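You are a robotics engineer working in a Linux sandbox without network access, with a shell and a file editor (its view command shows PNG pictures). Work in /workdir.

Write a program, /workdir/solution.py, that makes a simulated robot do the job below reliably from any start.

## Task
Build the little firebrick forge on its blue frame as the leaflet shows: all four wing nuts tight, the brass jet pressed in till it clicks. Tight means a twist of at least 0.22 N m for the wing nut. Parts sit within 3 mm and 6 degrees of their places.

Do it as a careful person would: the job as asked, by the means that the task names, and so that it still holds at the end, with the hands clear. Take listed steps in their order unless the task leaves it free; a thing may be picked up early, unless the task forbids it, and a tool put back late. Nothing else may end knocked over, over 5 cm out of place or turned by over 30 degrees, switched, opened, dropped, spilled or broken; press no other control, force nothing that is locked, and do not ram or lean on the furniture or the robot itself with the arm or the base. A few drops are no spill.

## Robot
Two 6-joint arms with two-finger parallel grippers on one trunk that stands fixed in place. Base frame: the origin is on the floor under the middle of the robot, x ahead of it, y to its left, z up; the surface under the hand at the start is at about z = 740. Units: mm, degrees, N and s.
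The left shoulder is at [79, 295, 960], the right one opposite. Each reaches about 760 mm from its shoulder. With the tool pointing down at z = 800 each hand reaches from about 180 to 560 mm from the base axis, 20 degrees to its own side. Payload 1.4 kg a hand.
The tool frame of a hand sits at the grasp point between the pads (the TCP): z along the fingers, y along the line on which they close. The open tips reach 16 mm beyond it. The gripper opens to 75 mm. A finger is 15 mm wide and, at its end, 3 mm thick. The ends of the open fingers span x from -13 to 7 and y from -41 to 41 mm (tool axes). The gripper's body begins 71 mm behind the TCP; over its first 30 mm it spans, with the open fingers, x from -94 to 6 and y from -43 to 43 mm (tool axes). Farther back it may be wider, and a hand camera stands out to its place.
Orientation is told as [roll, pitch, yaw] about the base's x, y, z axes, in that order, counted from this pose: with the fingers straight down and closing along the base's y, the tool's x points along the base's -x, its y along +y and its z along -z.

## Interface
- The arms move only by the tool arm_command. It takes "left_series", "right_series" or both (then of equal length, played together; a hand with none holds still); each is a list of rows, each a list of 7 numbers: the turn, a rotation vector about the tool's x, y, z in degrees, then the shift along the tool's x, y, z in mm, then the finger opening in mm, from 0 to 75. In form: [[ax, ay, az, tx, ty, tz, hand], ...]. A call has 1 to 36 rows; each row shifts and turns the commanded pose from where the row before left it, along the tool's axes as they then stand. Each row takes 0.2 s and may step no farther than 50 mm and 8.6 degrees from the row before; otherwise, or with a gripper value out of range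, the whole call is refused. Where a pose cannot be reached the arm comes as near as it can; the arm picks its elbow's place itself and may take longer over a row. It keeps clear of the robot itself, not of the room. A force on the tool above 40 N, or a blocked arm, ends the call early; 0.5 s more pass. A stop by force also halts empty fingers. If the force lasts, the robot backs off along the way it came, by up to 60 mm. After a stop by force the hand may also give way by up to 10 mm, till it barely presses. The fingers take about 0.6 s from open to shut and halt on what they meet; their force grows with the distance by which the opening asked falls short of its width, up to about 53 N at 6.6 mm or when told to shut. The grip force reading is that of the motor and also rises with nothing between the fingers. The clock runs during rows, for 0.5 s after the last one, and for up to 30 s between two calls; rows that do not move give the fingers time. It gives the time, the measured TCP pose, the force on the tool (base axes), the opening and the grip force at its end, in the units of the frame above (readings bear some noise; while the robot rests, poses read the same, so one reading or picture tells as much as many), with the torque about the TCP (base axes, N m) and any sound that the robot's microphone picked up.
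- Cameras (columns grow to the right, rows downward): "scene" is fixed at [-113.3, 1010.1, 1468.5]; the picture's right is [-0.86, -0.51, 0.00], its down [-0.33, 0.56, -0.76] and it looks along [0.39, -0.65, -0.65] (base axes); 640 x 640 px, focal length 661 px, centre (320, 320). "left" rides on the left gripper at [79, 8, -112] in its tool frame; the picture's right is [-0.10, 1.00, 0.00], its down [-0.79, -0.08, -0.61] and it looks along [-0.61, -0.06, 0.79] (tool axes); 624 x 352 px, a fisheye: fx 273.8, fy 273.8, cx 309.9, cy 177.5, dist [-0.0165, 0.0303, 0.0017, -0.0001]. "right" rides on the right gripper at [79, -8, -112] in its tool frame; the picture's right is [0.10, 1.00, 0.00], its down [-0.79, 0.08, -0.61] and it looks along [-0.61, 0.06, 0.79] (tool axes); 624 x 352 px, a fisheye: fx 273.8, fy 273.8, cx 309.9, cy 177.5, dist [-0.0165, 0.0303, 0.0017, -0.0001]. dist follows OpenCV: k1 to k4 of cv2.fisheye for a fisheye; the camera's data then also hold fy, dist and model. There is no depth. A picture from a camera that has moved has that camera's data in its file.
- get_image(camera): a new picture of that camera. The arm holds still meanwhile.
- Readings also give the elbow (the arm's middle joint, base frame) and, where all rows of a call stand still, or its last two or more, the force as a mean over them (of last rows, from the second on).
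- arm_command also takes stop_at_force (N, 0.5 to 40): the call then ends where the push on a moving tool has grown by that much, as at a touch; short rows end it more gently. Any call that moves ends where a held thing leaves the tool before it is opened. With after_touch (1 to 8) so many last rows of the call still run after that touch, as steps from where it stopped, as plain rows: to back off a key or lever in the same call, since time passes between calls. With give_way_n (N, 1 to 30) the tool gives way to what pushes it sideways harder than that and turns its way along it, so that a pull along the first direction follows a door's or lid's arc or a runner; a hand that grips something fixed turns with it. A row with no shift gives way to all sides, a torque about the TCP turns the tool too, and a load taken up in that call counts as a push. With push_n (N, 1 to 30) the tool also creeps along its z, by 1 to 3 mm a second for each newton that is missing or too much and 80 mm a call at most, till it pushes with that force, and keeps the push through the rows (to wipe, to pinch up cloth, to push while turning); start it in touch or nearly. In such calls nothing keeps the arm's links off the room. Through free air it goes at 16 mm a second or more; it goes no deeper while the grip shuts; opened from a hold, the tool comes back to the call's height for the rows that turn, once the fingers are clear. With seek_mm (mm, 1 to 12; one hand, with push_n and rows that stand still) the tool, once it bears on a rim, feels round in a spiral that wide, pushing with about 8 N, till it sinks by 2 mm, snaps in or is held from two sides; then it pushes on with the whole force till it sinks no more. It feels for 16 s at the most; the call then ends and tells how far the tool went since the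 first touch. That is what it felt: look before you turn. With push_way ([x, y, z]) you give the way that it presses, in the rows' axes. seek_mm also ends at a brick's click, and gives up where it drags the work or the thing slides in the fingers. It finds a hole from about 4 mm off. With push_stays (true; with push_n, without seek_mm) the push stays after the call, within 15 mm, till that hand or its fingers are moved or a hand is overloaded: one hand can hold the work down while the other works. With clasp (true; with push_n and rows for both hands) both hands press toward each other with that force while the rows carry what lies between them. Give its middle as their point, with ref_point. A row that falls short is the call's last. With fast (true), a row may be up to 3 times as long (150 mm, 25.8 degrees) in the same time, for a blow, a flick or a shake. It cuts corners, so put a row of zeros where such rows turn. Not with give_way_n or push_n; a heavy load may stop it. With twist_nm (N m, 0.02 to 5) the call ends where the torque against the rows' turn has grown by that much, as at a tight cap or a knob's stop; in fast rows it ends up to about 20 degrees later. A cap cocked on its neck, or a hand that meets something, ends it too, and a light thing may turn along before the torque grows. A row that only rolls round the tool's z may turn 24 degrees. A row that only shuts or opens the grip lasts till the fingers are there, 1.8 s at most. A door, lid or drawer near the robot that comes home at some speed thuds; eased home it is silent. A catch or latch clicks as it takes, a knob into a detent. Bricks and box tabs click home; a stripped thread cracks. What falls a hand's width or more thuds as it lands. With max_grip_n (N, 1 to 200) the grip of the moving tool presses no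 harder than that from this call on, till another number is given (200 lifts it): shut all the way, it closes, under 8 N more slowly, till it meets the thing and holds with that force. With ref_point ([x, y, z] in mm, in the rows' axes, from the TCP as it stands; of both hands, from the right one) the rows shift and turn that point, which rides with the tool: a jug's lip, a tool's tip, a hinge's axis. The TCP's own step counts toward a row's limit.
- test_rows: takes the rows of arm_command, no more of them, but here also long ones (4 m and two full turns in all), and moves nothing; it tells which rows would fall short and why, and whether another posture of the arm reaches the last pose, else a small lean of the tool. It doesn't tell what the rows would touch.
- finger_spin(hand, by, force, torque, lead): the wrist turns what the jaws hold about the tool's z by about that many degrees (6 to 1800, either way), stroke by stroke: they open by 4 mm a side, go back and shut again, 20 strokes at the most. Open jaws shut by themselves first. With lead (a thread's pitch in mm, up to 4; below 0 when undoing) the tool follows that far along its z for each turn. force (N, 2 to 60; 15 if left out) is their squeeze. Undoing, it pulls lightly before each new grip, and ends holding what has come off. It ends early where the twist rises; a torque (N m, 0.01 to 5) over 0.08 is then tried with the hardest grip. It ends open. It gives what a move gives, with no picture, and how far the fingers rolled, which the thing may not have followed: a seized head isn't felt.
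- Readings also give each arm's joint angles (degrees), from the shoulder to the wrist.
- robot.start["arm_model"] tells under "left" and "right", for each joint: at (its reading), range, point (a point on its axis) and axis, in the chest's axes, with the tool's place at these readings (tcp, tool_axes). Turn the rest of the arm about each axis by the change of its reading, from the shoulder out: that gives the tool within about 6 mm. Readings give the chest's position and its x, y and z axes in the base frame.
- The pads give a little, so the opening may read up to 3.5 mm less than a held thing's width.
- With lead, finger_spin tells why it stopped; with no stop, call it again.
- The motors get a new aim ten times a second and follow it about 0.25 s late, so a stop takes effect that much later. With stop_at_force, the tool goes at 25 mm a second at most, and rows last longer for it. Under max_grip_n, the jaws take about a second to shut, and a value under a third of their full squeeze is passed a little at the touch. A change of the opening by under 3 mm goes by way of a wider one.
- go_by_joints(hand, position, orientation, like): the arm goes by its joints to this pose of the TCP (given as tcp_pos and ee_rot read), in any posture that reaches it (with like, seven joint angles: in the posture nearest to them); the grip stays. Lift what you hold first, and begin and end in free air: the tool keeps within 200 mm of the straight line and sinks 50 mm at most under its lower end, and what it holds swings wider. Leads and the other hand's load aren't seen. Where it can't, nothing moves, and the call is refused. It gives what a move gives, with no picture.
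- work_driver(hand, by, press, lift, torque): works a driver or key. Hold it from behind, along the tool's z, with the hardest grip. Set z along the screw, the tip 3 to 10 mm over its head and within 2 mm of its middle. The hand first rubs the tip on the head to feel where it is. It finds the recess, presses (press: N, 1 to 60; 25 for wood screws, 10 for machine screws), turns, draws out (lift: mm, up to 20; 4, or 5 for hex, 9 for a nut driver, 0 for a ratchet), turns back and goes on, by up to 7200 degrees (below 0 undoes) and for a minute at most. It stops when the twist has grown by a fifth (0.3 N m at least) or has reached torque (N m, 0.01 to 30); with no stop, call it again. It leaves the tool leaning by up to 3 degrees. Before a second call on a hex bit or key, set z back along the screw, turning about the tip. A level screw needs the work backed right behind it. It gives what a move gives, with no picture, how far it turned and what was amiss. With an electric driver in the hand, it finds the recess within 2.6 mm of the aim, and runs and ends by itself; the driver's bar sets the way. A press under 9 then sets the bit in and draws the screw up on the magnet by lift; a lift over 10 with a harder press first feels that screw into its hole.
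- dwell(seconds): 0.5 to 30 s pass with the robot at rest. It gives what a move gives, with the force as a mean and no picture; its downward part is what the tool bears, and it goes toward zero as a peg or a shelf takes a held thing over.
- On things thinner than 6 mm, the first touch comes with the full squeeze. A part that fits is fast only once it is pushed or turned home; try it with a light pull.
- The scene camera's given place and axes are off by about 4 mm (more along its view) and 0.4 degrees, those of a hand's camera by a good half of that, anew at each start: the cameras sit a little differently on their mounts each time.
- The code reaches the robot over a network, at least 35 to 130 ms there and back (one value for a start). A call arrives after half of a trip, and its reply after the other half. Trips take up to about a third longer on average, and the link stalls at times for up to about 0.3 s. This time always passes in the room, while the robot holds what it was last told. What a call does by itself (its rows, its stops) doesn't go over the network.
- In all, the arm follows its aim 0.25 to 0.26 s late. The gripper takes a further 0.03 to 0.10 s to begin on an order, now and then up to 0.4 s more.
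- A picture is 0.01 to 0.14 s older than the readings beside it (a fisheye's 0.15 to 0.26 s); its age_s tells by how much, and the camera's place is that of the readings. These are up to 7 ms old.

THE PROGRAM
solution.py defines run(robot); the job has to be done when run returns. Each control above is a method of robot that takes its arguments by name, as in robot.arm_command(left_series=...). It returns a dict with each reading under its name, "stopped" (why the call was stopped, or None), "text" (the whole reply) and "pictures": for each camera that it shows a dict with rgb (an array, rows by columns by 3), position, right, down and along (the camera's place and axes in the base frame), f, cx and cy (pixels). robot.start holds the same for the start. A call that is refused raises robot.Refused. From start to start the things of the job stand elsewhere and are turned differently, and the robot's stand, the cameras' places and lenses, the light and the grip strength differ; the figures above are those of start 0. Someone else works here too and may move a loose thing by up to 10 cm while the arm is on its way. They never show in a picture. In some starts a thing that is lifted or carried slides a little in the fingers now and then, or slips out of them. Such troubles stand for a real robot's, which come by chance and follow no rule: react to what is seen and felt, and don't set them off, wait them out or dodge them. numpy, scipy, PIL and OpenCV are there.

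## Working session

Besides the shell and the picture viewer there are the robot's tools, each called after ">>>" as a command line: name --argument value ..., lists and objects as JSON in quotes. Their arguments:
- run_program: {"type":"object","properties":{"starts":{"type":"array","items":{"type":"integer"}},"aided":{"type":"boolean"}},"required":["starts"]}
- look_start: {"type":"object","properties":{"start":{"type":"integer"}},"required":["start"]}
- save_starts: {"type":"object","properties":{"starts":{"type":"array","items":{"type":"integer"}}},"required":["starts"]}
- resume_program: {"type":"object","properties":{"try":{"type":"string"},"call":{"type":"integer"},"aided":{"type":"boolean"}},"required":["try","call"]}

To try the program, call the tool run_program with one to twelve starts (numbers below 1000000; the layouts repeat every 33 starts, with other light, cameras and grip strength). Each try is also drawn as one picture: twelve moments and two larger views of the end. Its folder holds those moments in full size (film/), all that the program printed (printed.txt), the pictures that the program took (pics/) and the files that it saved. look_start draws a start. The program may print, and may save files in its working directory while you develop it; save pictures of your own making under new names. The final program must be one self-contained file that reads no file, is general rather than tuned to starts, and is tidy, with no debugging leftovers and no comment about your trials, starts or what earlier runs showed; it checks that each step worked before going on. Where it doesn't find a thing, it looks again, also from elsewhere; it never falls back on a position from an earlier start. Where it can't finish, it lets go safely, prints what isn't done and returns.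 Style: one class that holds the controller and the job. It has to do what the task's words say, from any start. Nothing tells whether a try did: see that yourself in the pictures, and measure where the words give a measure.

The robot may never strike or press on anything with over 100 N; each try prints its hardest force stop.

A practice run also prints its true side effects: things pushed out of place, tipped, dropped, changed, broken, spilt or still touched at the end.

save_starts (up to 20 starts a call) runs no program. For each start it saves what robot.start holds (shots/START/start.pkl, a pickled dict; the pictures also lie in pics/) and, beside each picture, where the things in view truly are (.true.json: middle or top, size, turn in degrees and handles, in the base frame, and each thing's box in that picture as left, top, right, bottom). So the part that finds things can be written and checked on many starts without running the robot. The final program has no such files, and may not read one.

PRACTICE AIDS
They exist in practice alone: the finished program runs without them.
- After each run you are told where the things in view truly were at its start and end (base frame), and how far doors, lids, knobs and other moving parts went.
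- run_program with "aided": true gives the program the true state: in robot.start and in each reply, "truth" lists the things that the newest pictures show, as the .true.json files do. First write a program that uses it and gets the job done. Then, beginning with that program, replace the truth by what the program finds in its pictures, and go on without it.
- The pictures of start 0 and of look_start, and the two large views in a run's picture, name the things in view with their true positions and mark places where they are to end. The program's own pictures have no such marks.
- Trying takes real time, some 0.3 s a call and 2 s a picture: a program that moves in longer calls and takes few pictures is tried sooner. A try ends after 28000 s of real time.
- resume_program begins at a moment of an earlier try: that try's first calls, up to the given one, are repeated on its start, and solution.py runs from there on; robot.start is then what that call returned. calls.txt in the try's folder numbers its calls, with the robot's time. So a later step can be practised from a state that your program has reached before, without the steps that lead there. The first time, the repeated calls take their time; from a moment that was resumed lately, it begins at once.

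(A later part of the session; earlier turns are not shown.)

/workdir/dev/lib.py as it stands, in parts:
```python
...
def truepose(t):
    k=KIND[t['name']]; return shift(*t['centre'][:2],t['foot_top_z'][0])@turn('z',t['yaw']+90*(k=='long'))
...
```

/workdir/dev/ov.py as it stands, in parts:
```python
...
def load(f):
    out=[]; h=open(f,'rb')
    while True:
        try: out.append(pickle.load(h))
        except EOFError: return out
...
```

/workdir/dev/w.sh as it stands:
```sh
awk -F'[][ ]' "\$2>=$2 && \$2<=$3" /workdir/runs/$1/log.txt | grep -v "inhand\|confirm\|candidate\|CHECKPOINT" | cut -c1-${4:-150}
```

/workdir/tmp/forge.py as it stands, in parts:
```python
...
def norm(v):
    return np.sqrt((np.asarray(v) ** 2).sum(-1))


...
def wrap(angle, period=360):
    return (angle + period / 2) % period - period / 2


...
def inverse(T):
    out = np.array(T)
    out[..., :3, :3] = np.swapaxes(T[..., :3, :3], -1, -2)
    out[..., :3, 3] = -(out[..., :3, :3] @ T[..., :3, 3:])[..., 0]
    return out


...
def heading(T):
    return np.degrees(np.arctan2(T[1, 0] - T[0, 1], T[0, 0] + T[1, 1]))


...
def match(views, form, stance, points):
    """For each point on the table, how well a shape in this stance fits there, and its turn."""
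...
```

View /workdir/tmp/m.png

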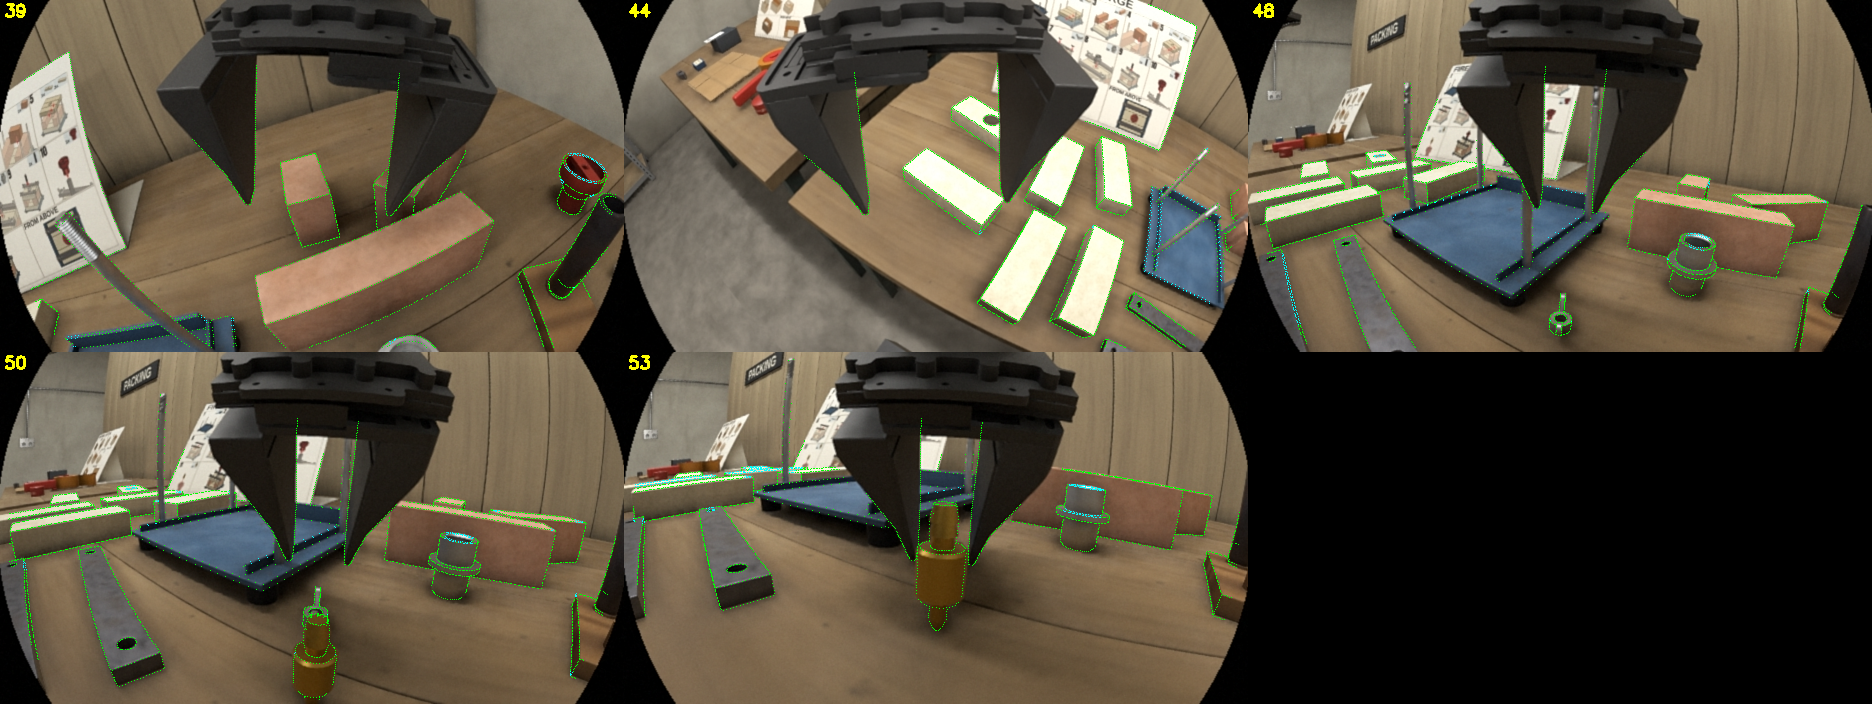

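```bash
cd /workdir && cat > tmp/q2.py <<'E'
import sys,re; sys.path.insert(0,'/workdir/dev')
from ov import *
for f in sorted(glob.glob('/workdir/runs/050_*/truth.pkl')):
    d=os.path.dirname(f); L=open(d+'/log.txt').read().split('\n')
    tight={}
    for i,l in enumerate(L):
        m=re.match(r'\[(\d+) \d+\] +(tighten|stroke) .*?\] (-?[\d.]+)',l)
        if m and float(m[3])>=.5:
            for k in L[i:i+6]:
                mm=re.match(r'\[(\d+) \d+\] +nut \[ *(\S+) +(\S+)',k)
                if mm: tight[(np.sign(float(mm[2])),np.sign(float(mm[3])))]=int(m[1]); break
    ser={k:[] for k in tight}; F=None
    for n,t,tr in load(f):
        tr=tr if isinstance(tr,list) else [x for v in tr.values() for x in (v if isinstance(v,list) else v['things'])]
        for x in tr:
            if x['name']=='forge frame': F=truepose(x)
        for x in tr:
            if x['name']=='wing nut' and F is not None:
                P=inverse(F)@truepose(x); k=(np.sign(P[0,3]),np.sign(P[1,3]))
                if P[2,3]>140 and k in tight and n>=tight[k]-2:
                    h=round(heading(P))%180
                    if not ser[k] or ser[k][-1][1]!=h: ser[k].append((n,h))
    print(d[-8:])
    for k in ser: print('  ',k,tight[k],ser[k][:12])
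E
python tmp/q2.py; for r in runs/051_* runs/050_*; do awk '/CHECKPOINT the last check/{f=1} f&&/PUSH|row/{print FILENAME, $0}' $r/log.txt | cut -c1-170; done
```

```text
start191
   (np.float64(1.0), np.float64(1.0)) 654 [(652, 60), (653, 59), (654, 54)]
   (np.float64(-1.0), np.float64(1.0)) 690 [(693, 139)]
start195
   (np.float64(1.0), np.float64(1.0)) 664 [(1087, 18)]
   (np.float64(-1.0), np.float64(1.0)) 683 [(692, 31), (1041, 32)]
   (np.float64(1.0), np.float64(-1.0)) 924 [(1087, 145)]
   (np.float64(-1.0), np.float64(-1.0)) 947 [(945, 116), (946, 110), (947, 103)]
start196
   (np.float64(-1.0), np.float64(1.0)) 783 []
   (np.float64(1.0), np.float64(1.0)) 766 []
   (np.float64(-1.0), np.float64(-1.0)) 1032 [(1211, 91)]
   (np.float64(1.0), np.float64(-1.0)) 1013 [(1011, 123), (1013, 116)]
start198
   (np.float64(1.0), np.float64(1.0)) 727 [(1226, 28)]
   (np.float64(-1.0), np.float64(1.0)) 753 [(751, 132), (752, 125), (753, 118)]
   (np.float64(-1.0), np.float64(-1.0)) 990 []
   (np.float64(1.0), np.float64(-1.0)) 967 []
start203
   (np.float64(1.0), np.float64(1.0)) 782 []
   (np.float64(-1.0), np.float64(1.0)) 808 []
   (np.float64(1.0), np.float64(-1.0)) 1041 [(1039, 25), (1040, 19), (1041, 12)]
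   (np.float64(-1.0), np.float64(-1.0)) 1056 []
start205
runs/051_start183/log.txt [1013 1842] PUSH bored 0 -1.52 right 7.35 tilt 19 [ 30.4  31.   86.9  47.6 -10.6 -35.1]
runs/051_start183/log.txt [1055 1880]   row [0.9 0.2]
runs/051_start200/log.txt [1025 1843] PUSH bored 0 2.70 left 9.69 tilt 19 [-27.5  26.4  93.5  44.7   8.9  28.2]
runs/051_start200/log.txt [1071 1879]   row [-0.8  0.1]
runs/050_start196/log.txt [1165 2098] PUSH bored 0 -2.50 left 9.93 tilt 19 [-45.1  40.6  70.5  56.1  13.8  49.1]
runs/050_start196/log.txt [1209 2139]   row [ 0.8 -0.3]
runs/050_start198/log.txt [1182 2192] PUSH bored 0 1.46 left 10.09 tilt 19 [-28.5  23.4  98.   44.   10.9  30.9]
runs/050_start198/log.txt [1224 2228]   row [-0.9 -0.5]
```

```bash
cd /workdir && cat src/h_plan.py; sed -n 1,166p src/b_shapes.py | grep -n -A22 "^def shape\|^def gaps"; cat dev/x_full.py dev/final.py
```

```text
    # ------------------------------------------------------------ choosing holds

    def merits(self, arm, tools, way, opening, obstacles, least=1.5, leeway=1.):
        """How good each tool pose is to come down to by this way; -inf if it won't do."""
        stack = way[:, None] @ tools
        q, spare = self.posture(arm, stack)
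        spare, room = spare.min(0), np.full(len(tools), 9.)
        for poses in [*stack, shift(z=30) @ stack[-1], shift(z=60) @ stack[-1]]:
            live = (spare > leeway) & (room > least)
            if live.any():
                room[live] = np.minimum(room[live], self.clearance(arm, poses[live], opening,
                                                                   obstacles, far=9.))
        merit = (room + .3 * np.minimum(spare, 12)
                 - (q[0, :, 4] / 35) ** 2 - (q[0, :, 5] / 110) ** 2)
        return np.where((spare > leeway) & (room > least), merit, -np.inf)

    def options(self, arm, hold, poses, way, slack, but=(), wanted=True, more=()):
        """For each way to hold a part, the merit and the tool pose at the best of these poses."""
        tools = poses[:, None] @ hold.poses
        wanted = np.broadcast_to(wanted, tools.shape[:2])
        merit = np.full(tools.shape[:2], -np.inf)
        merit[wanted] = self.merits(arm, tools[wanted], way, hold.width + slack,
                                    [*self.obstacles(arm, but, partner=False), *more])
        return merit.max(0), tools[merit.argmax(0), np.arange(len(hold.poses))]

    def hold_for(self, thing):
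        """The ways to hold a part as it lies."""
        return max(all_holds(thing.kind),
                   key=lambda hold: hold.stance[2, :3] @ self.where(thing)[2, :3])

    def upward(self, thing):
        """The way up from a part's underside, which is aslant if the part leans on something."""
        return self.where(thing)[:3, :3] @ self.hold_for(thing).stance[2, :3]

    def pickups(self, arm, thing, wanted=True, but=(), more=(), hold=None):
        hold, pose = hold or self.hold_for(thing), self.where(thing)
        return self.options(arm, hold, pose @ hold.headings, course(hold.rise * self.upward(thing)),
                            14, [thing, *but], wanted,
                            [*more, *[(SHAPES[thing.kind], pose)] * int(lean(pose) > 15)])

    def graspable(self, thing, **surroundings):
        return any(self.pickups(arm, thing, **surroundings)[0].max() > -np.inf for arm in self.arms)

    def touching(self, bodies, but=None, margin=5.):
        """The loose parts that come near any of these shapes at their poses."""
        return [thing for thing in self.loose() if thing is not but and any(
            gaps(form, pose[None], SHAPES[thing.kind], self.where(thing), margin + 1.)[0] < margin
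            for form, pose in bodies)]

    def askew(self, arm, thing, but=()):
        """Like pickups, for a thing that the closing fingers have to turn their way."""
        hold, form, pose = self.hold_for(thing), SHAPES[thing.kind], self.where(thing)
        square = pose @ hold.headings[:2, None, None] @ hold.poses
        tips = apply(square, FINGERTIP[None]) if form.radius > 45 else apply(pose, form.centre[None])
        pivots = shift(*np.moveaxis(tips[..., 0, :], -1, 0))
        angles = np.array([10, 20, 28, 35, 42]) if form.radius > 45 else np.arange(10, 91, 10)
        angles = np.r_[angles, -angles][:, None]
        turns = pivots @ turn('z', angles + np.zeros(square.shape[:3])) @ inverse(pivots)
        tools = (turns @ square).reshape(-1, len(hold.poses), 4, 4)
        obstacles = self.obstacles(arm, [thing, *but], partner=False)
        merit = self.merits(arm, tools.reshape(-1, 4, 4), hold.way, hold.wide,
                            obstacles + [(form, pose)])
        live = np.flatnonzero(merit > -np.inf)
        for other in obstacles[2:]:
            merit[live[gaps(form, turns.reshape(-1, 4, 4)[live] @ pose, *other, 3.) < 2]] -= 50
        inset = (form.high[0] - np.abs(apply(inverse(pose), tips[..., 0, :])[..., 0])
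                 - form.high[1] * np.tan(np.abs(angles) * DEG))
        squirt = np.maximum(12 - inset, 0) * (form.radius > 45)
        merit = (merit.reshape(turns.shape[:3]) - np.abs(angles) / 5 - squirt).reshape(tools.shape[:2])
        return merit.max(0), tools[merit.argmax(0), np.arange(len(hold.poses))]

    def free_spots(self, thing, stance, arms, reserved):
        """Free poses on the table for a thing in a stance, those that suit these arms best first."""
        form = SHAPES[thing.kind]
        x, y, yaw = np.mgrid[self.table.front + 30:640:25, -520:600:25,
                             0:360 if lean(stance) else form.period or 1:30].reshape(3, -1)
        poses = shift(x, y, TABLE_Z) @ turn('z', yaw) @ stance
        cost = (norm(poses[:, :2, 3] - self.where(thing)[:2, 3]) / 250
                + self.dice.uniform(0, 60, len(poses)) * bool(lean(stance)))
        for arm in arms:
            out = poses[:, :2, 3] - arm.base[:2]
            radial = np.abs((unit(out) * poses[:, :2, 0]).sum(1))
            cost += ((norm(out) - 350) / 90) ** 2 - radial * bool(form.period)
        corners = apply(poses, form.hull[:8])
        cost[(self.table_margin(corners).min(1) < 15) | (corners[..., 0].min(1) < 195)] = np.inf
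        cost[y < self.table.right + 100] = np.inf
        others = [(SHAPES[t.kind], self.where(t)) for t in self.things if t is not thing]
        for other, pose in [*others, *reserved, (SITE, self.where(self.frame))]:
            live = np.flatnonzero(cost < 12)
            room = gaps(form, poses[live], other, pose, 70.)
            cost[live] += np.where(room < 20, np.inf, (70 - room) / 70 * other.high[2] / 80)
        while cost.min() < 12:
            best = cost.argmin()
            yield poses[best]
            cost[np.hypot(x - x[best], y - y[best]) + np.abs(yaw - yaw[best]) < 45] = np.inf

    def rightable(self, arm, thing, spot):
        """Whether an arm could turn a fallen part toward upright if it lay at this spot."""
        hold = self.hold_for(thing)
        here = self.options(arm, hold, spot @ hold.headings, hold.way, 20, [thing])[0]
        ends = shift(*spot[:2, 3], TABLE_Z) @ turn('z', np.arange(0, 360, 30)) @ hold.goals[-2]
        return self.options(arm, hold, ends, hold.way, 6, [thing], here > 3)[0].max() > 3

    def by_the_trunk(self, thing):
        """Whether the thing is a bar that lies so close along the trunk that it must be raked."""
        pose = self.where(thing)
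        return (thing.kind == 'bar' and pose[0, 3] < 240 and abs(pose[0, 0]) < .7
                and not self.graspable(thing, but=self.things))

    def choose_site(self):
        """The frame's poses on its way to a site that both hands reach."""
        start = self.where(self.frame)
        yaw = heading(start) - np.clip(wrap(heading(start), 90), -26, 26)
        farthest = 395 + 25 * np.sin(yaw * DEG) ** 2
        nearest = max(self.table.front + 100, farthest - 42,
                      395 * any(map(self.by_the_trunk, self.things)))
        x, y = np.mgrid[nearest:farthest + 21:10, -40:81:10].reshape(2, -1)
        sites = shift(x, y, TABLE_Z) @ turn('z', yaw)
        cost = (norm(sites[:, :2, 3] - start[:2, 3]) / 300 + (y / 60) ** 4
                + (np.maximum(x - farthest + 20, 0) / 35) ** 2)
        sweeps = np.array([[start @ motion(step_between(start, site) * part)
                            for part in np.linspace(.15, 1, 7)] for site in sites])
        cost += self.whim * self.dice.uniform(0, .3, len(cost))
        for thing in self.things:
            if thing is not self.frame:
                room = gaps(SITE, sweeps.reshape(-1, 4, 4), SHAPES[thing.kind],
                            self.where(thing), 40.).reshape(len(sites), -1)
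                fixed = thing.kind in ('rest', 'pipe', 'leaflet')
                cost += (room.min(1) < 9) * (100 if fixed else 1) + fixed * (40 - room[:, -1]) / 20
        return sweeps[cost.argmin()]

    def stud_holds(self, site):
        """For each hand a tool pose, in the frame's axes, on one of two opposite studs."""
        hold, start, found = HOLDS['stud'], self.where(self.frame), {}
        for arm, stud in itertools.product(self.arms, STUDS):
            tools = ((shift(*stud) @ hold.headings)[:, None] @ hold.poses).reshape(-1, 4, 4)
            merit = np.tile(hold.merits, len(hold.headings))
            for pose in (start, site):
                obstacles = self.obstacles(arm, [self.frame], False) + [(SHAPES['frame'], pose)]
                merit = merit + self.merits(arm, pose @ tools, hold.way, 36, obstacles)
            found[arm, stud] = merit.max(), tools[merit.argmax()]
        pairs = [{arm: found[arm, (arm.side * x, arm.side * y)] for arm in self.arms}
                 for x, y in STUDS if apply(site, np.array([x, y, 0]))[1] > site[1, 3]]
        best = max(pairs, key=lambda pair: sum(merit for merit, _ in pair.values()))
        if min(merit for merit, _ in best.values()) == -np.inf:
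            raise Setback('the frame is out of reach')
        return {arm: tool for arm, (_, tool) in best.items()}
48:def shape(*pieces, marks=(), outline=None, spacing=1., **facts):
49-    """Pieces are (colour, solids); marks are further edges; outline replaces the solids' edges."""
50-    solids = np.array([solid for _, part in pieces for solid in part], float)
51-    colours = np.array([list(COLOURS).index(colour) for colour, part in pieces for _ in part])
52-    paths = [(colours[0], np.array(path, float)) for path in (outline or marks)]
53-    if not outline:
54-        paths += [(c, path) for c, solid in zip(colours, solids) for path in creases(solid)]
55-    paths = {path.tobytes(): (c, beads(path, spacing)) for c, path in paths}.values()
56-    edges = np.vstack([np.c_[found, np.full(len(found), c)] for c, found in paths])
57-    corners = [np.vstack(creases(solid)) for solid in solids]
58-    middles = np.array([(c.min(0) + c.max(0)) / 2 for c in corners])
59-    low, high = np.vstack(corners).min(0), np.vstack(corners).max(0)
60-    wires = [path for solid in solids for path in creases(solid)]
61-    wires += [path for solid in solids if solid[0] for path in np.stack(creases(solid), 1)[::5]]
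62-    return Record(solids=solids, colours=colours, edges=edges, middles=middles, low=low, high=high,
63-                  radii=np.array([norm(c - m).max() for c, m in zip(corners, middles)]),
64-                  centre=(low + high) / 2, radius=norm(high - low) / 2,
65-                  hull=thinned(np.vstack([beads(path, spacing)[:, :3] for path in wires]),
66-                               5 * spacing), **facts)
67-
68-
69-def thinned(points, spacing):
70-    """Some of the points, the outermost first, so that none is farther than spacing from them."""
--
156:def gaps(form, poses, other, pose, far):
157-    """Distance between a shape at each of the poses and another shape, told up to far."""
158-    between = inverse(pose) @ poses
159-    out = np.full(len(poses), far)
160-    near = np.flatnonzero(distance(other.solids, apply(between, form.centre[None]))[:, 0]
161-                          < form.radius + far)
162-    if len(near):
163-        out[near] = np.minimum(
164-            distance(other.solids, apply(between[near], form.hull)).min(1),
165-            distance(form.solids, apply(inverse(between[near]), other.hull)).min(1))
166-    return np.minimum(out, far)
LIMIT, SETBACKS, WATCH = 6000, 14, False
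def run(robot):
    b=begin(robot); b.robot.limit=time.time()+LIMIT
    back=b.back_off; n=[0]
    def back_off():
        n[0]+=1
        if n[0]>SETBACKS: raise SystemError('setbacks')
        back()
    Dev.back_off=lambda s: back_off()
    if WATCH:
        def screw_down(s,nut,final):
            ForgeBuilder.screw_down(s,nut,final)
            s.robot.get_image(camera='scene')
            for _ in range(4): s.robot.dwell(seconds=4)
        Dev.screw_down=screw_down
    try:
        b.work(); b.checkpoint('end'); b.finish()
    except Exception as e:
        traceback.print_exc(file=b.robot.log); b.robot.log.flush(); print('CRASH',repr(e))
    b.robot.limit+=999; b.robot.get_image(camera='scene')
# final.py : solution.py = src without the tracing
import ast,glob,re
s=''.join(open(f).read() for f in sorted(glob.glob('/workdir/src/*.py')))
L=s.split('\n'); drop=set()
for n in ast.walk(ast.parse(s)):
    if isinstance(n,ast.Expr) and isinstance(n.value,ast.Call) and isinstance(n.value.func,ast.Attribute) and n.value.func.attr in('trace','checkpoint'):
        drop|=set(range(n.lineno-1,n.end_lineno))
    if isinstance(n,ast.FunctionDef) and n.name in('trace','checkpoint'): drop|=set(range(n.lineno-2,n.end_lineno))
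s='\n'.join(l for i,l in enumerate(L) if i not in drop and not l.endswith('# dev'))
s+='''

def run(robot):
    builder = ForgeBuilder(robot)
    try:
        builder.work()
    finally:
        builder.finish()
'''
compile(s,'solution.py','exec'); open('/workdir/solution.py','w').write(s)
print(len(s.split('\n')),'lines; long:',[i+1 for i,l in enumerate(s.split('\n')) if len(l)>105], re.findall('trace|checkpoint',s))
```

```bash
cd /workdir && for r in runs/051_*; do awk '/CHECKPOINT part 16/{f=1} f&&/ see /{n++; if ($0 ~ /nut!/) {k++; match($0,/nut! [0-9]+ [0-9.]+/); s=s " " substr($0,RSTART+5,RLENGTH-5) ";"}} END{print FILENAME, n, k+0, substr(s,1,150)}' $r/log.txt; done; cat > tmp/q3.py <<'E'
import sys,re; sys.path.insert(0,'/workdir/dev')
from ov import *
# closest approach of the open fingers to the wings in the swing after tightening: strain of J6 after that swing
for d in sorted(glob.glob('/workdir/runs/051_*')):
    M={m[0]:m for m in load(d+'/moves.pkl')}; out=[]
    L=open(d+'/log.txt').read().split('\n')
    S=load(d+'/seen.pkl')
    for i,l in enumerate(L):
        m=re.match(r'\[(\d+) \d+\] +(tighten|stroke) .*?\] (-?[\d.]+)',l)
        if m and float(m[3])>=.5:
            for k in L[i:i+6]:
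                mm=re.match(r'\[(\d+) \d+\] +nut \[ *(\S+) +(\S+)',k)
                if mm:
                    n=int(mm[1]); xy=np.array([float(mm[2]),float(mm[3])]); hs=[]
                    for s in S:
                        if s[0]>n:
                            F=[T for kk,T in s[5] if kk=='frame'][0]
                            for kk,T in s[5]:
                                P=inverse(F)@T
                                if kk=='nut' and norm(P[:2,3]-xy)<6: hs.append(heading(P))
                    out.append('%d(%+d%+d):%.0f'%(n,*np.sign(xy),wrap(hs[-1]-hs[0],180))); break
    print(d[-8:],*out)
E
python tmp/q3.py
```

```text
runs/051_start173/log.txt 37 0 
runs/051_start177/log.txt 36 0 
runs/051_start178/log.txt 35 0 
runs/051_start180/log.txt 36 0 
runs/051_start182/log.txt 40 0 
runs/051_start183/log.txt 58 5  120 0.62; 149 0.63; 26 0.31; 37 0.35; 188 0.51;
runs/051_start186/log.txt 41 0 
runs/051_start187/log.txt 43 0 
runs/051_start188/log.txt 200 1  29 0.40;
runs/051_start189/log.txt 40 2  36 0.40; 31 0.30;
runs/051_start200/log.txt 61 6  103 0.43; 110 0.48; 131 0.57; 65 0.59; 33 0.38; 85 0.69;
runs/051_start202/log.txt 32 0 
start173 759(+1+1):-1 778(-1+1):0 932(-1-1):-29 982(+1-1):0 1004(-1-1):0
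start177 738(+1+1):-3 755(+1+1):-3 778(-1+1):0 1003(+1-1):-0 1034(-1-1):0
start178 669(+1+1):1 704(-1+1):1 903(+1-1):0 919(-1-1):0
start180 729(-1+1):16 795(+1+1):0 827(-1+1):0 1078(+1-1):0 1108(-1-1):0
start182 664(-1+1):-26 714(+1+1):1 739(-1+1):0 958(+1-1):1 996(-1-1):0
start183 668(+1+1):15 689(-1+1):0 883(+1-1):1 905(-1-1):0
start186 796(+1+1):0 822(-1+1):-0 1076(+1-1):0 1086(+1-1):0 1105(-1-1):0
start187 863(+1+1):-1 880(-1+1):0 1089(-1-1):2 1141(+1-1):2 1173(-1-1):1
start188 757(-1+1):69 816(+1+1):0 842(-1+1):0 1043(+1-1):0 1065(-1-1):-1
start189 781(+1+1):-2 811(-1+1):-0 1022(+1-1):-0 1041(-1-1):-0
start200 619(-1+1):21 657(+1+1):-0 676(-1+1):2 877(+1-1):22 909(-1-1):0
start202 874(+1+1):1 896(-1+1):0 1174(+1-1):-0 1204(-1-1):0
```

```bash
cd /workdir && sh dev/w.sh 051_start200 1020 1075 230; CROP=130,60,500,350 python dev/ov.py 051_start200 1 5 1028 1032 1038 1044 1050 1054 1058 1062 1066 1071
```

```text
[1020 1834]   see frame 19 0.77 0.94 bored 46 0.89 0.97 bell 304 0.81 0.94 jet 108 0.79 0.74
[1020 1834] PUT jet [-0.7  0.9 -1.1] [ 0.9  0.6 -0. ] 0.79
[1020 1834] DONE jet [-1.3 -1.   0.8]
[1022 1837]   see frame 29 0.62 0.69 nut! 33 0.38 0.68 bored 128 0.85 0.94 bell 327 0.81 0.92 pipe 78 0.85 0.43 nozzle 233 0.67 0.81
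[1025 1843]   see frame 78 0.80 0.80 bored 225 0.80 0.98 bell 217 0.85 0.99 pipe 79 0.88 0.84 nozzle 226 0.79 0.88
[1025 1843] PUSH bored 0 2.70 left 9.69 tilt 19 [-27.5  26.4  93.5  44.7   8.9  28.2]
[1027 1846]   see frame 79 0.78 0.72
[1032 1851]   settle 4 [ 0.4 -0.4  0.9] -0.02
[1034 1852]   see frame 72 0.75 0.63 ~ nut! 85 0.69 0.97
[1034 1852]   pushed [-3.6 -0.5 -1.6] -1.6 [-2.8  0.1] -0.47
[1036 1854]   see frame 56 0.81 0.78 ~ bored 145 0.66 0.96
[1036 1854]   pushed [ 0.4 -1.9 -2.5] -1.7 [-2.6  0.1] -0.47
[1038 1855]   see frame 54 0.77 0.73 bored 148 0.65 0.96
[1038 1855]   pushed [ 0.9 -1.1 -1.7] -0.0 [-2.6  0.1] -0.48
[1040 1856]   see frame 53 0.72 0.60 bored 149 0.63 0.95
[1040 1856]   pushed [-0.3 -1.2 -1.6] 0.1 [-2.6  0.1] -0.50
[1042 1858]   see frame 55 0.75 0.75 bored 149 0.61 0.95
[1042 1858]   pushed [-1.8 -1.2 -1.6] 0.1 [-2.5  0.1] -0.49
[1044 1859]   see frame 53 0.80 0.68 bored 149 0.69 0.96
[1044 1859]   pushed [-3.2 -1.1 -1.5] 0.1 [-2.4  0.1] -0.49
[1046 1860]   see frame 55 0.76 0.74 bored 150 0.70 0.96
[1046 1860]   pushed [-4.5 -1.1 -1.4] 0.1 [-2.3  0.1] -0.49
[1048 1862]   see frame 53 0.81 0.68 bored 148 0.71 0.96
[1048 1862]   pushed [-5.9 -1.1 -1.3] 0.2 [-2.2  0.1] -0.49
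[1050 1863]   see frame 50 0.78 0.62 bored 149 0.73 0.97
[1050 1863]   pushed [-7.1 -1.  -1.2] 0.2 [-2.2  0.1] -0.51
[1052 1865]   see frame 51 0.78 0.72 bored 149 0.72 0.96
[1052 1865]   pushed [-8.3 -0.9 -1. ] 0.3 [-2.1  0.1] -0.55
[1054 1866]   see frame 52 0.75 0.68 bored 150 0.69 0.96
[1054 1866]   pushed [-9.4 -0.9 -0.9] 0.3 [-2.   0.1] -0.56
[1056 1868]   see frame 49 0.75 0.65 bored 150 0.71 0.96
[1056 1868]   pushed [-10.5  -0.8  -0.8] 0.3 [-1.9  0.1] -0.56
[1058 1869]   see frame 47 0.78 0.68 bored 149 0.70 0.96
[1058 1869]   pushed [-11.4  -0.9  -0.6] 0.3 [-1.7  0.1] -0.55
[1060 1870]   see frame 51 0.79 0.65 bored 149 0.69 0.96
[1060 1870]   pushed [-12.3  -0.8  -0.5] 0.2 [-1.6  0.1] -0.52
[1062 1872]   see frame 50 0.77 0.71 bored 150 0.70 0.96
[1062 1872]   pushed [-12.9  -0.9  -0.3] 0.3 [-1.2  0.1] -0.50
[1064 1873]   see frame 50 0.78 0.65 bored 150 0.71 0.96
[1064 1873]   pushed [-13.6  -0.8  -0.2] 0.3 [-1.1  0.1] -0.50
[1066 1874]   see frame 49 0.76 0.67 bored 153 0.70 0.94
[1066 1874]   pushed [-14.3  -0.7  -0. ] 0.3 [-1.   0.1] -0.51
[1068 1876]   see frame 50 0.80 0.70 bored 155 0.67 0.95
[1068 1876]   pushed [-14.5  -0.7   0.1] 0.3 [-0.5  0.1] -0.46
[1071 1879]   see frame 68 0.76 0.65 bored 208 0.69 0.98
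[1071 1879]   row [-0.8  0.1]
[1072 1883] END flat [ 0.1  0.4 -0. ] 0.05 0
[1072 1883] END flat [-0.3  0.3 -0. ] 0.05 0
[1072 1883] END flat [-0.1  0.2  0.1] 0.14 0
[1072 1883] END long [-0.4 -0.4  0.5] 0.46 0
[1072 1883] END long [-0.2 -0.6  0.1] 0.37 0
[1072 1883] END short [-1.5 -0.2 -0.3] 0.12 0
[1072 1883] END flat [-0.2 -0.4  0.5] 0.19 0
[1072 1883] END bored [-0.8  0.1  0.6] 0.58 0
[1072 1883] END flat [0.3 0.6 0.4] 0.32 0
[1072 1883] END bar [-0.6  0.7  0.6] 0.35 0
[1072 1883] END bar [-0.5  0.5  0.5] 0.36 0
[1072 1883] END nut [ 0.  -0.3 -5.6] 0.20 0
[1072 1883] END nut [ 0.1  0.  -7.1] 0.08 0
[1072 1883] END nut [-0.1 -0.7 -7.2] 1.24 0
[1072 1883] END nut [ 0.2 -0.8 -6.2] 1.78 0
[1072 1883] END nozzle [-0.  -0.8  0.8] 0.04 0
[1072 1883] END pipe [0.9 0.9 1.3] 1.07 0
[1072 1883] END bell [-1.5 -1.7  1.3] 0.67 0
[1072 1883] END jet [-1.4 -1.9  1.4] 0.73 0
```

View /workdir/tmp/m.png

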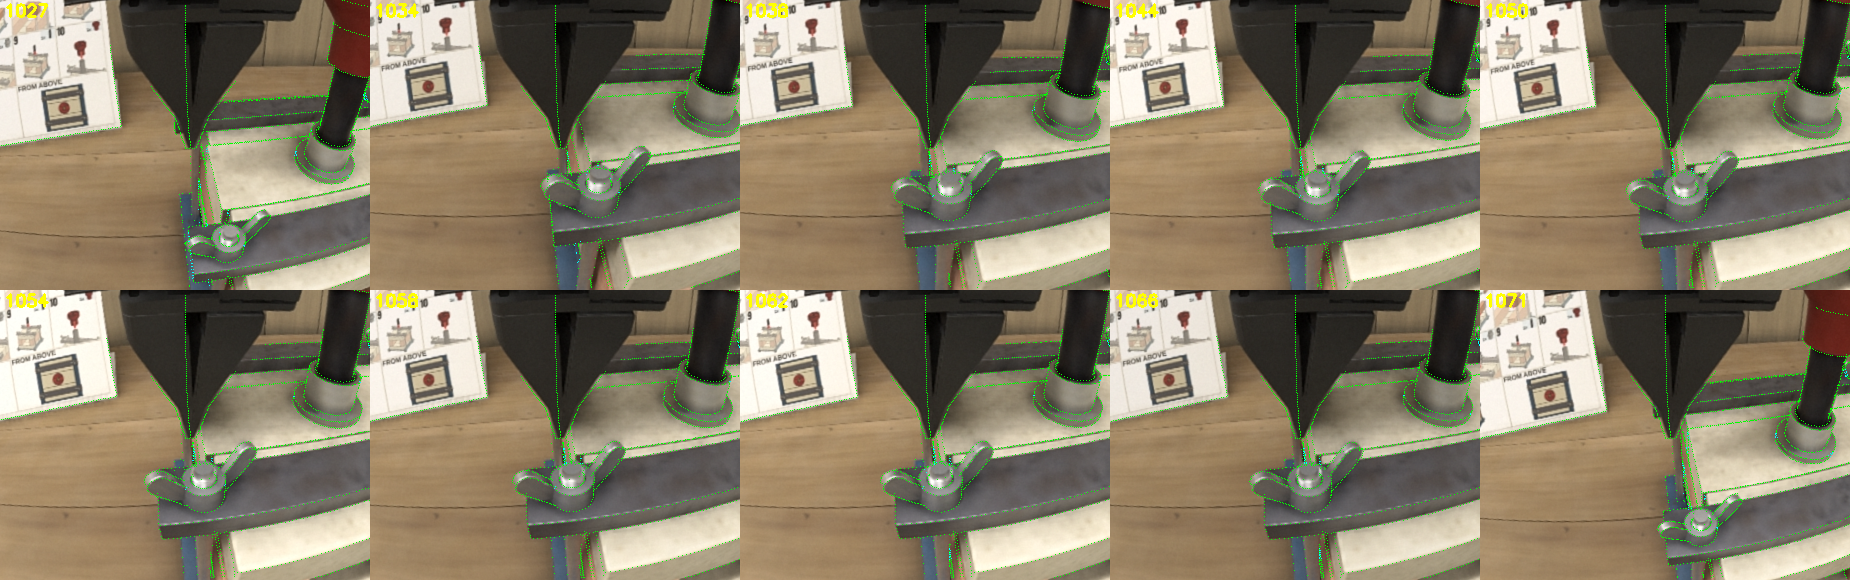

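```bash
cd /workdir && sh dev/w.sh 051_start200 862 885 200; grep "nut!" runs/051_start200/log.txt | tail -12 | cut -c1-170; sh dev/w.sh 051_start183 655 675 200;  grep "nut!" runs/051_start183/log.txt | tail -12 | cut -c1-170; python - <<'E'
import sys; sys.path.insert(0,'/workdir/dev')
from ov import *
for r,a,b in(('051_start200',870,882),('051_start183',660,673)):
  for m in load(f'/workdir/runs/{r}/moves.pkl'):
    if a<=m[0]<=b: print(m[0],m[1],m[2].round(1),m[3].round(1),m[7])
E
```

```text
[864 1609]   stroke 0 24 13.80 [ 0.4 -0.4  0.8 -0.8 -1.6 -1.3] 0.24 [ 1.7 -1.3  2.4]
[868 1622]   stroke 0 24 13.80 [ 0.3 -0.3  0.5 -0.5 -1.4 -1.2] 0.22 [ 2.1 -1.1  2.6]
[872 1636] stop stopped in row 22 (right hand): the torque grew by the amount asked; the commanded pose is now the measured one
[873 1637]   stroke 0 20 15.30 [-0.  -0.   0.1  0.1 -0.2 -0.9] 0.16 [ 2.2 -1.4 -0.2]
[874 1638]   tighten 21 13.50 [ 0.3  0.4  0.   0.1 -2.1 -4.8] 0.86 0.77
[877 1640]   see frame 143 0.66 0.59
[877 1640]   nut [ 82.2 -55.3 149.6] 0.78
[879 1645] TURN left 32.69 25 tilt 14 [-30.6  20.2  95.4  62.5  13.5  77. ] [ -30.3   22.2   92.6   70.1  -13.6 -103.4]
[882 1652]   see frame 172 0.83 0.79
[884 1654]   see frame 174 0.82 0.81
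[884 1654]   nut [-82.2 -55.3 151.7] 0.70
[825 1489]   see ~ frame 115 0.73 0.75 ~ ~ ~ nut! 27 0.14 0.61
[944 1740]   see frame 196 0.78 0.74 ~ nut! 103 0.43 0.96 pipe 211 0.74 0.47
[946 1742]   see frame 183 0.83 0.78 ~ nut! 110 0.48 0.53 pipe 246 0.78 0.50
[953 1749]   see frame 200 0.77 0.75 ~ nut! 131 0.57 0.92 pipe 173 0.72 0.32
[1000 1810]   see frame 199 0.80 0.69 ~ nut! 65 0.59 0.61 jet 133 0.83 0.93
[1022 1837]   see frame 29 0.62 0.69 nut! 33 0.38 0.68 bored 128 0.85 0.94 bell 327 0.81 0.92 pipe 78 0.85 0.43 nozzle 233 0.67 0.81
[1034 1852]   see frame 72 0.75 0.63 ~ nut! 85 0.69 0.97
[656 1074] stop stopped in row 1 (right hand): the held thing left the tool; the commanded pose is now the measured one
[658 1083]   stroke 0 20 14.30 [ 0.2  0.7 -0.7  0.5 -0.7 -0.4] 0.08 [ 1.2 -0.2  1.3]
[662 1095] stop stopped in row 19 (right hand): the torque grew by the amount asked; the commanded pose is now the measured one
[663 1096]   stroke 0 16 13.80 [-0.1 -0.   0.  -0.   0.1  0. ] -0.00 [ 1.   1.2 -0.7]
[664 1097]   tighten 17 13.20 [ 0.1  0.6 -0.1  0.4 -0.8 -2.6] 0.48 0.54
[665 1099]   tighten 18 13.20 [ 0.3  0.7 -0.1  0.6 -1.4 -3.5] 0.66 0.63
[668 1101]   see frame 31 0.58 0.84
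[668 1101]   nut [ 81.9  55.  150.8] 0.77
[670 1106] TURN left 27.38 21 tilt 30 [-34.   49.6  49.6  75.4  29.1  84.7] [-22.2  47.   54.5  70.5 -29.8 -74.3]
[673 1112]   see frame 68 0.76 0.74
[675 1114]   see frame 98 0.75 0.74
[675 1114]   nut [-81.9  54.9 151. ] 0.79
[94 163]   see frame 183 0.76 0.73 nut! 36 0.34 0.09 flat 185 0.89 0.90
[153 232]   see frame 137 0.68 0.83 ~ flat! 78 0.43 0.80 ~ nut! 84 0.58 0.44 long 202 0.87 0.86
[920 1710]   see frame 44 0.70 0.53 ~ nut! 120 0.62 0.92 bored 209 0.55 0.95 ? nozzle 228 0.62 0.84
[922 1713]   see frame 48 0.62 0.53 flat! 39 0.44 0.13 ~ nut! 149 0.63 0.95 bored 202 0.59 0.85 nozzle 224 0.68 0.82
[926 1718]   see frame 55 0.70 0.52 ~ flat! 45 0.38 0.14 nut! 26 0.31 0.26 bored 200 0.62 0.82 nozzle 173 0.55 0.83
[928 1721]   see frame 59 0.67 0.53 ~ flat! 52 0.36 0.18 nut! 37 0.35 0.29 bored 202 0.68 0.81 nozzle 174 0.58 0.85
[1020 1854]   see frame 47 0.71 0.72 ~ flat! 59 0.34 0.94 flat! 30 0.40 0.02 ~ nut! 188 0.51 0.92 bored 150 0.54 0.84
870 right [ 39.8  31.2  78.9  72.8  12.5 103.3] [ 0.3 -0.2  0.8 -0.2 -0.1  0.2] 49.8
871 right [ 39.7  31.6  78.4  73.8  12.4 103.5] [ 0.4 -0.5  1.3 -1.3  0.   0. ] 13.2
873 right [ 39.8  27.5  84.6  59.2  -9.9 -47.2] [-0.  -0.   0.1  0.1 -0.2 -0.9] 15.3
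874 right [ 40.2  26.9  85.4  58.6 -10.5 -49.7] [ 0.3  0.4  0.   0.1 -2.1 -4.8] 13.5
875 right [ 40.1  26.9  85.4  58.4 -10.2 -48.3] [ 0.1  0.   0.   0.2 -0.3 -1.4] 13.5
876 right [ 40.1  26.9  85.4  58.4 -10.2 -49.5] [ 0.1  0.   0.   0.2 -0.3 -0.2] 50.4
878 right [40.1 25.5 88.4 52.2  2.4 12.2] [ 0.1 -0.2 -0.4  0.2  0.2  0.2] 50.4
879 right [40.  24.6 83.7 57.9  2.3 12.3] [-0.1 -0.7 -0.9  0.6  0.1 -0. ] 50.4
880 right [-10.3   0.3 102.6  76.4  -1.8  -1.6] [-0.5 -0.6  0.6  0.3 -0.1  0. ] 50.4
881 left [-30.3  15.6  95.6  56.5  -3.2 -11.9] [-0.1  0.3 -0.7  0.4 -0.2 -0.4] 50.1
660 right [22.6 47.  53.4 76.8 21.6 75.4] [-0.1  0.5  0.  -0.3  0.2  0.3] 50.2
661 right [22.6 47.  53.4 76.5 21.7 75.5] [-0.1  0.5  0.  -0.   0.1  0.2] 13.8
663 right [ 28.3  39.6  66.5  60.3 -16.9 -48.9] [-0.1 -0.   0.  -0.   0.1  0. ] 13.8
664 right [ 28.4  40.2  65.4  61.7 -17.5 -52.6] [ 0.1  0.6 -0.1  0.4 -0.8 -2.6] 13.2
665 right [ 28.4  41.9  62.4  65.4 -18.5 -59.6] [ 0.3  0.7 -0.1  0.6 -1.4 -3.5] 13.2
666 right [ 28.3  41.8  62.4  65.3 -18.4 -59. ] [ 0.1  0.1 -0.   0.1 -0.1 -0.6] 13.2
667 right [ 28.3  41.8  62.4  65.5 -18.4 -59.1] [ 0.1  0.1 -0.  -0.1 -0.1 -0.5] 50.2
669 right [25.7 35.2 75.1 49.3  0.1 -2. ] [-0.2 -0.5  0.4 -0.4  0.4  0.3] 50.2
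670 right [25.8 35.2 69.7 55.2  0.1 -2.1] [-0.1 -0.8 -0.7  0.5 -0.1  0.1] 50.2
671 right [-11.9   0.5 103.   78.   -0.7  -2.8] [ 0.2 -0.5  0.2  0.2 -0.1 -0.3] 50.2
672 left [-28.3  27.8  81.3  39.4   0.9   4.7] [-0.1  0.6 -0.9  0.1 -0.2  0.2] 50.0
```

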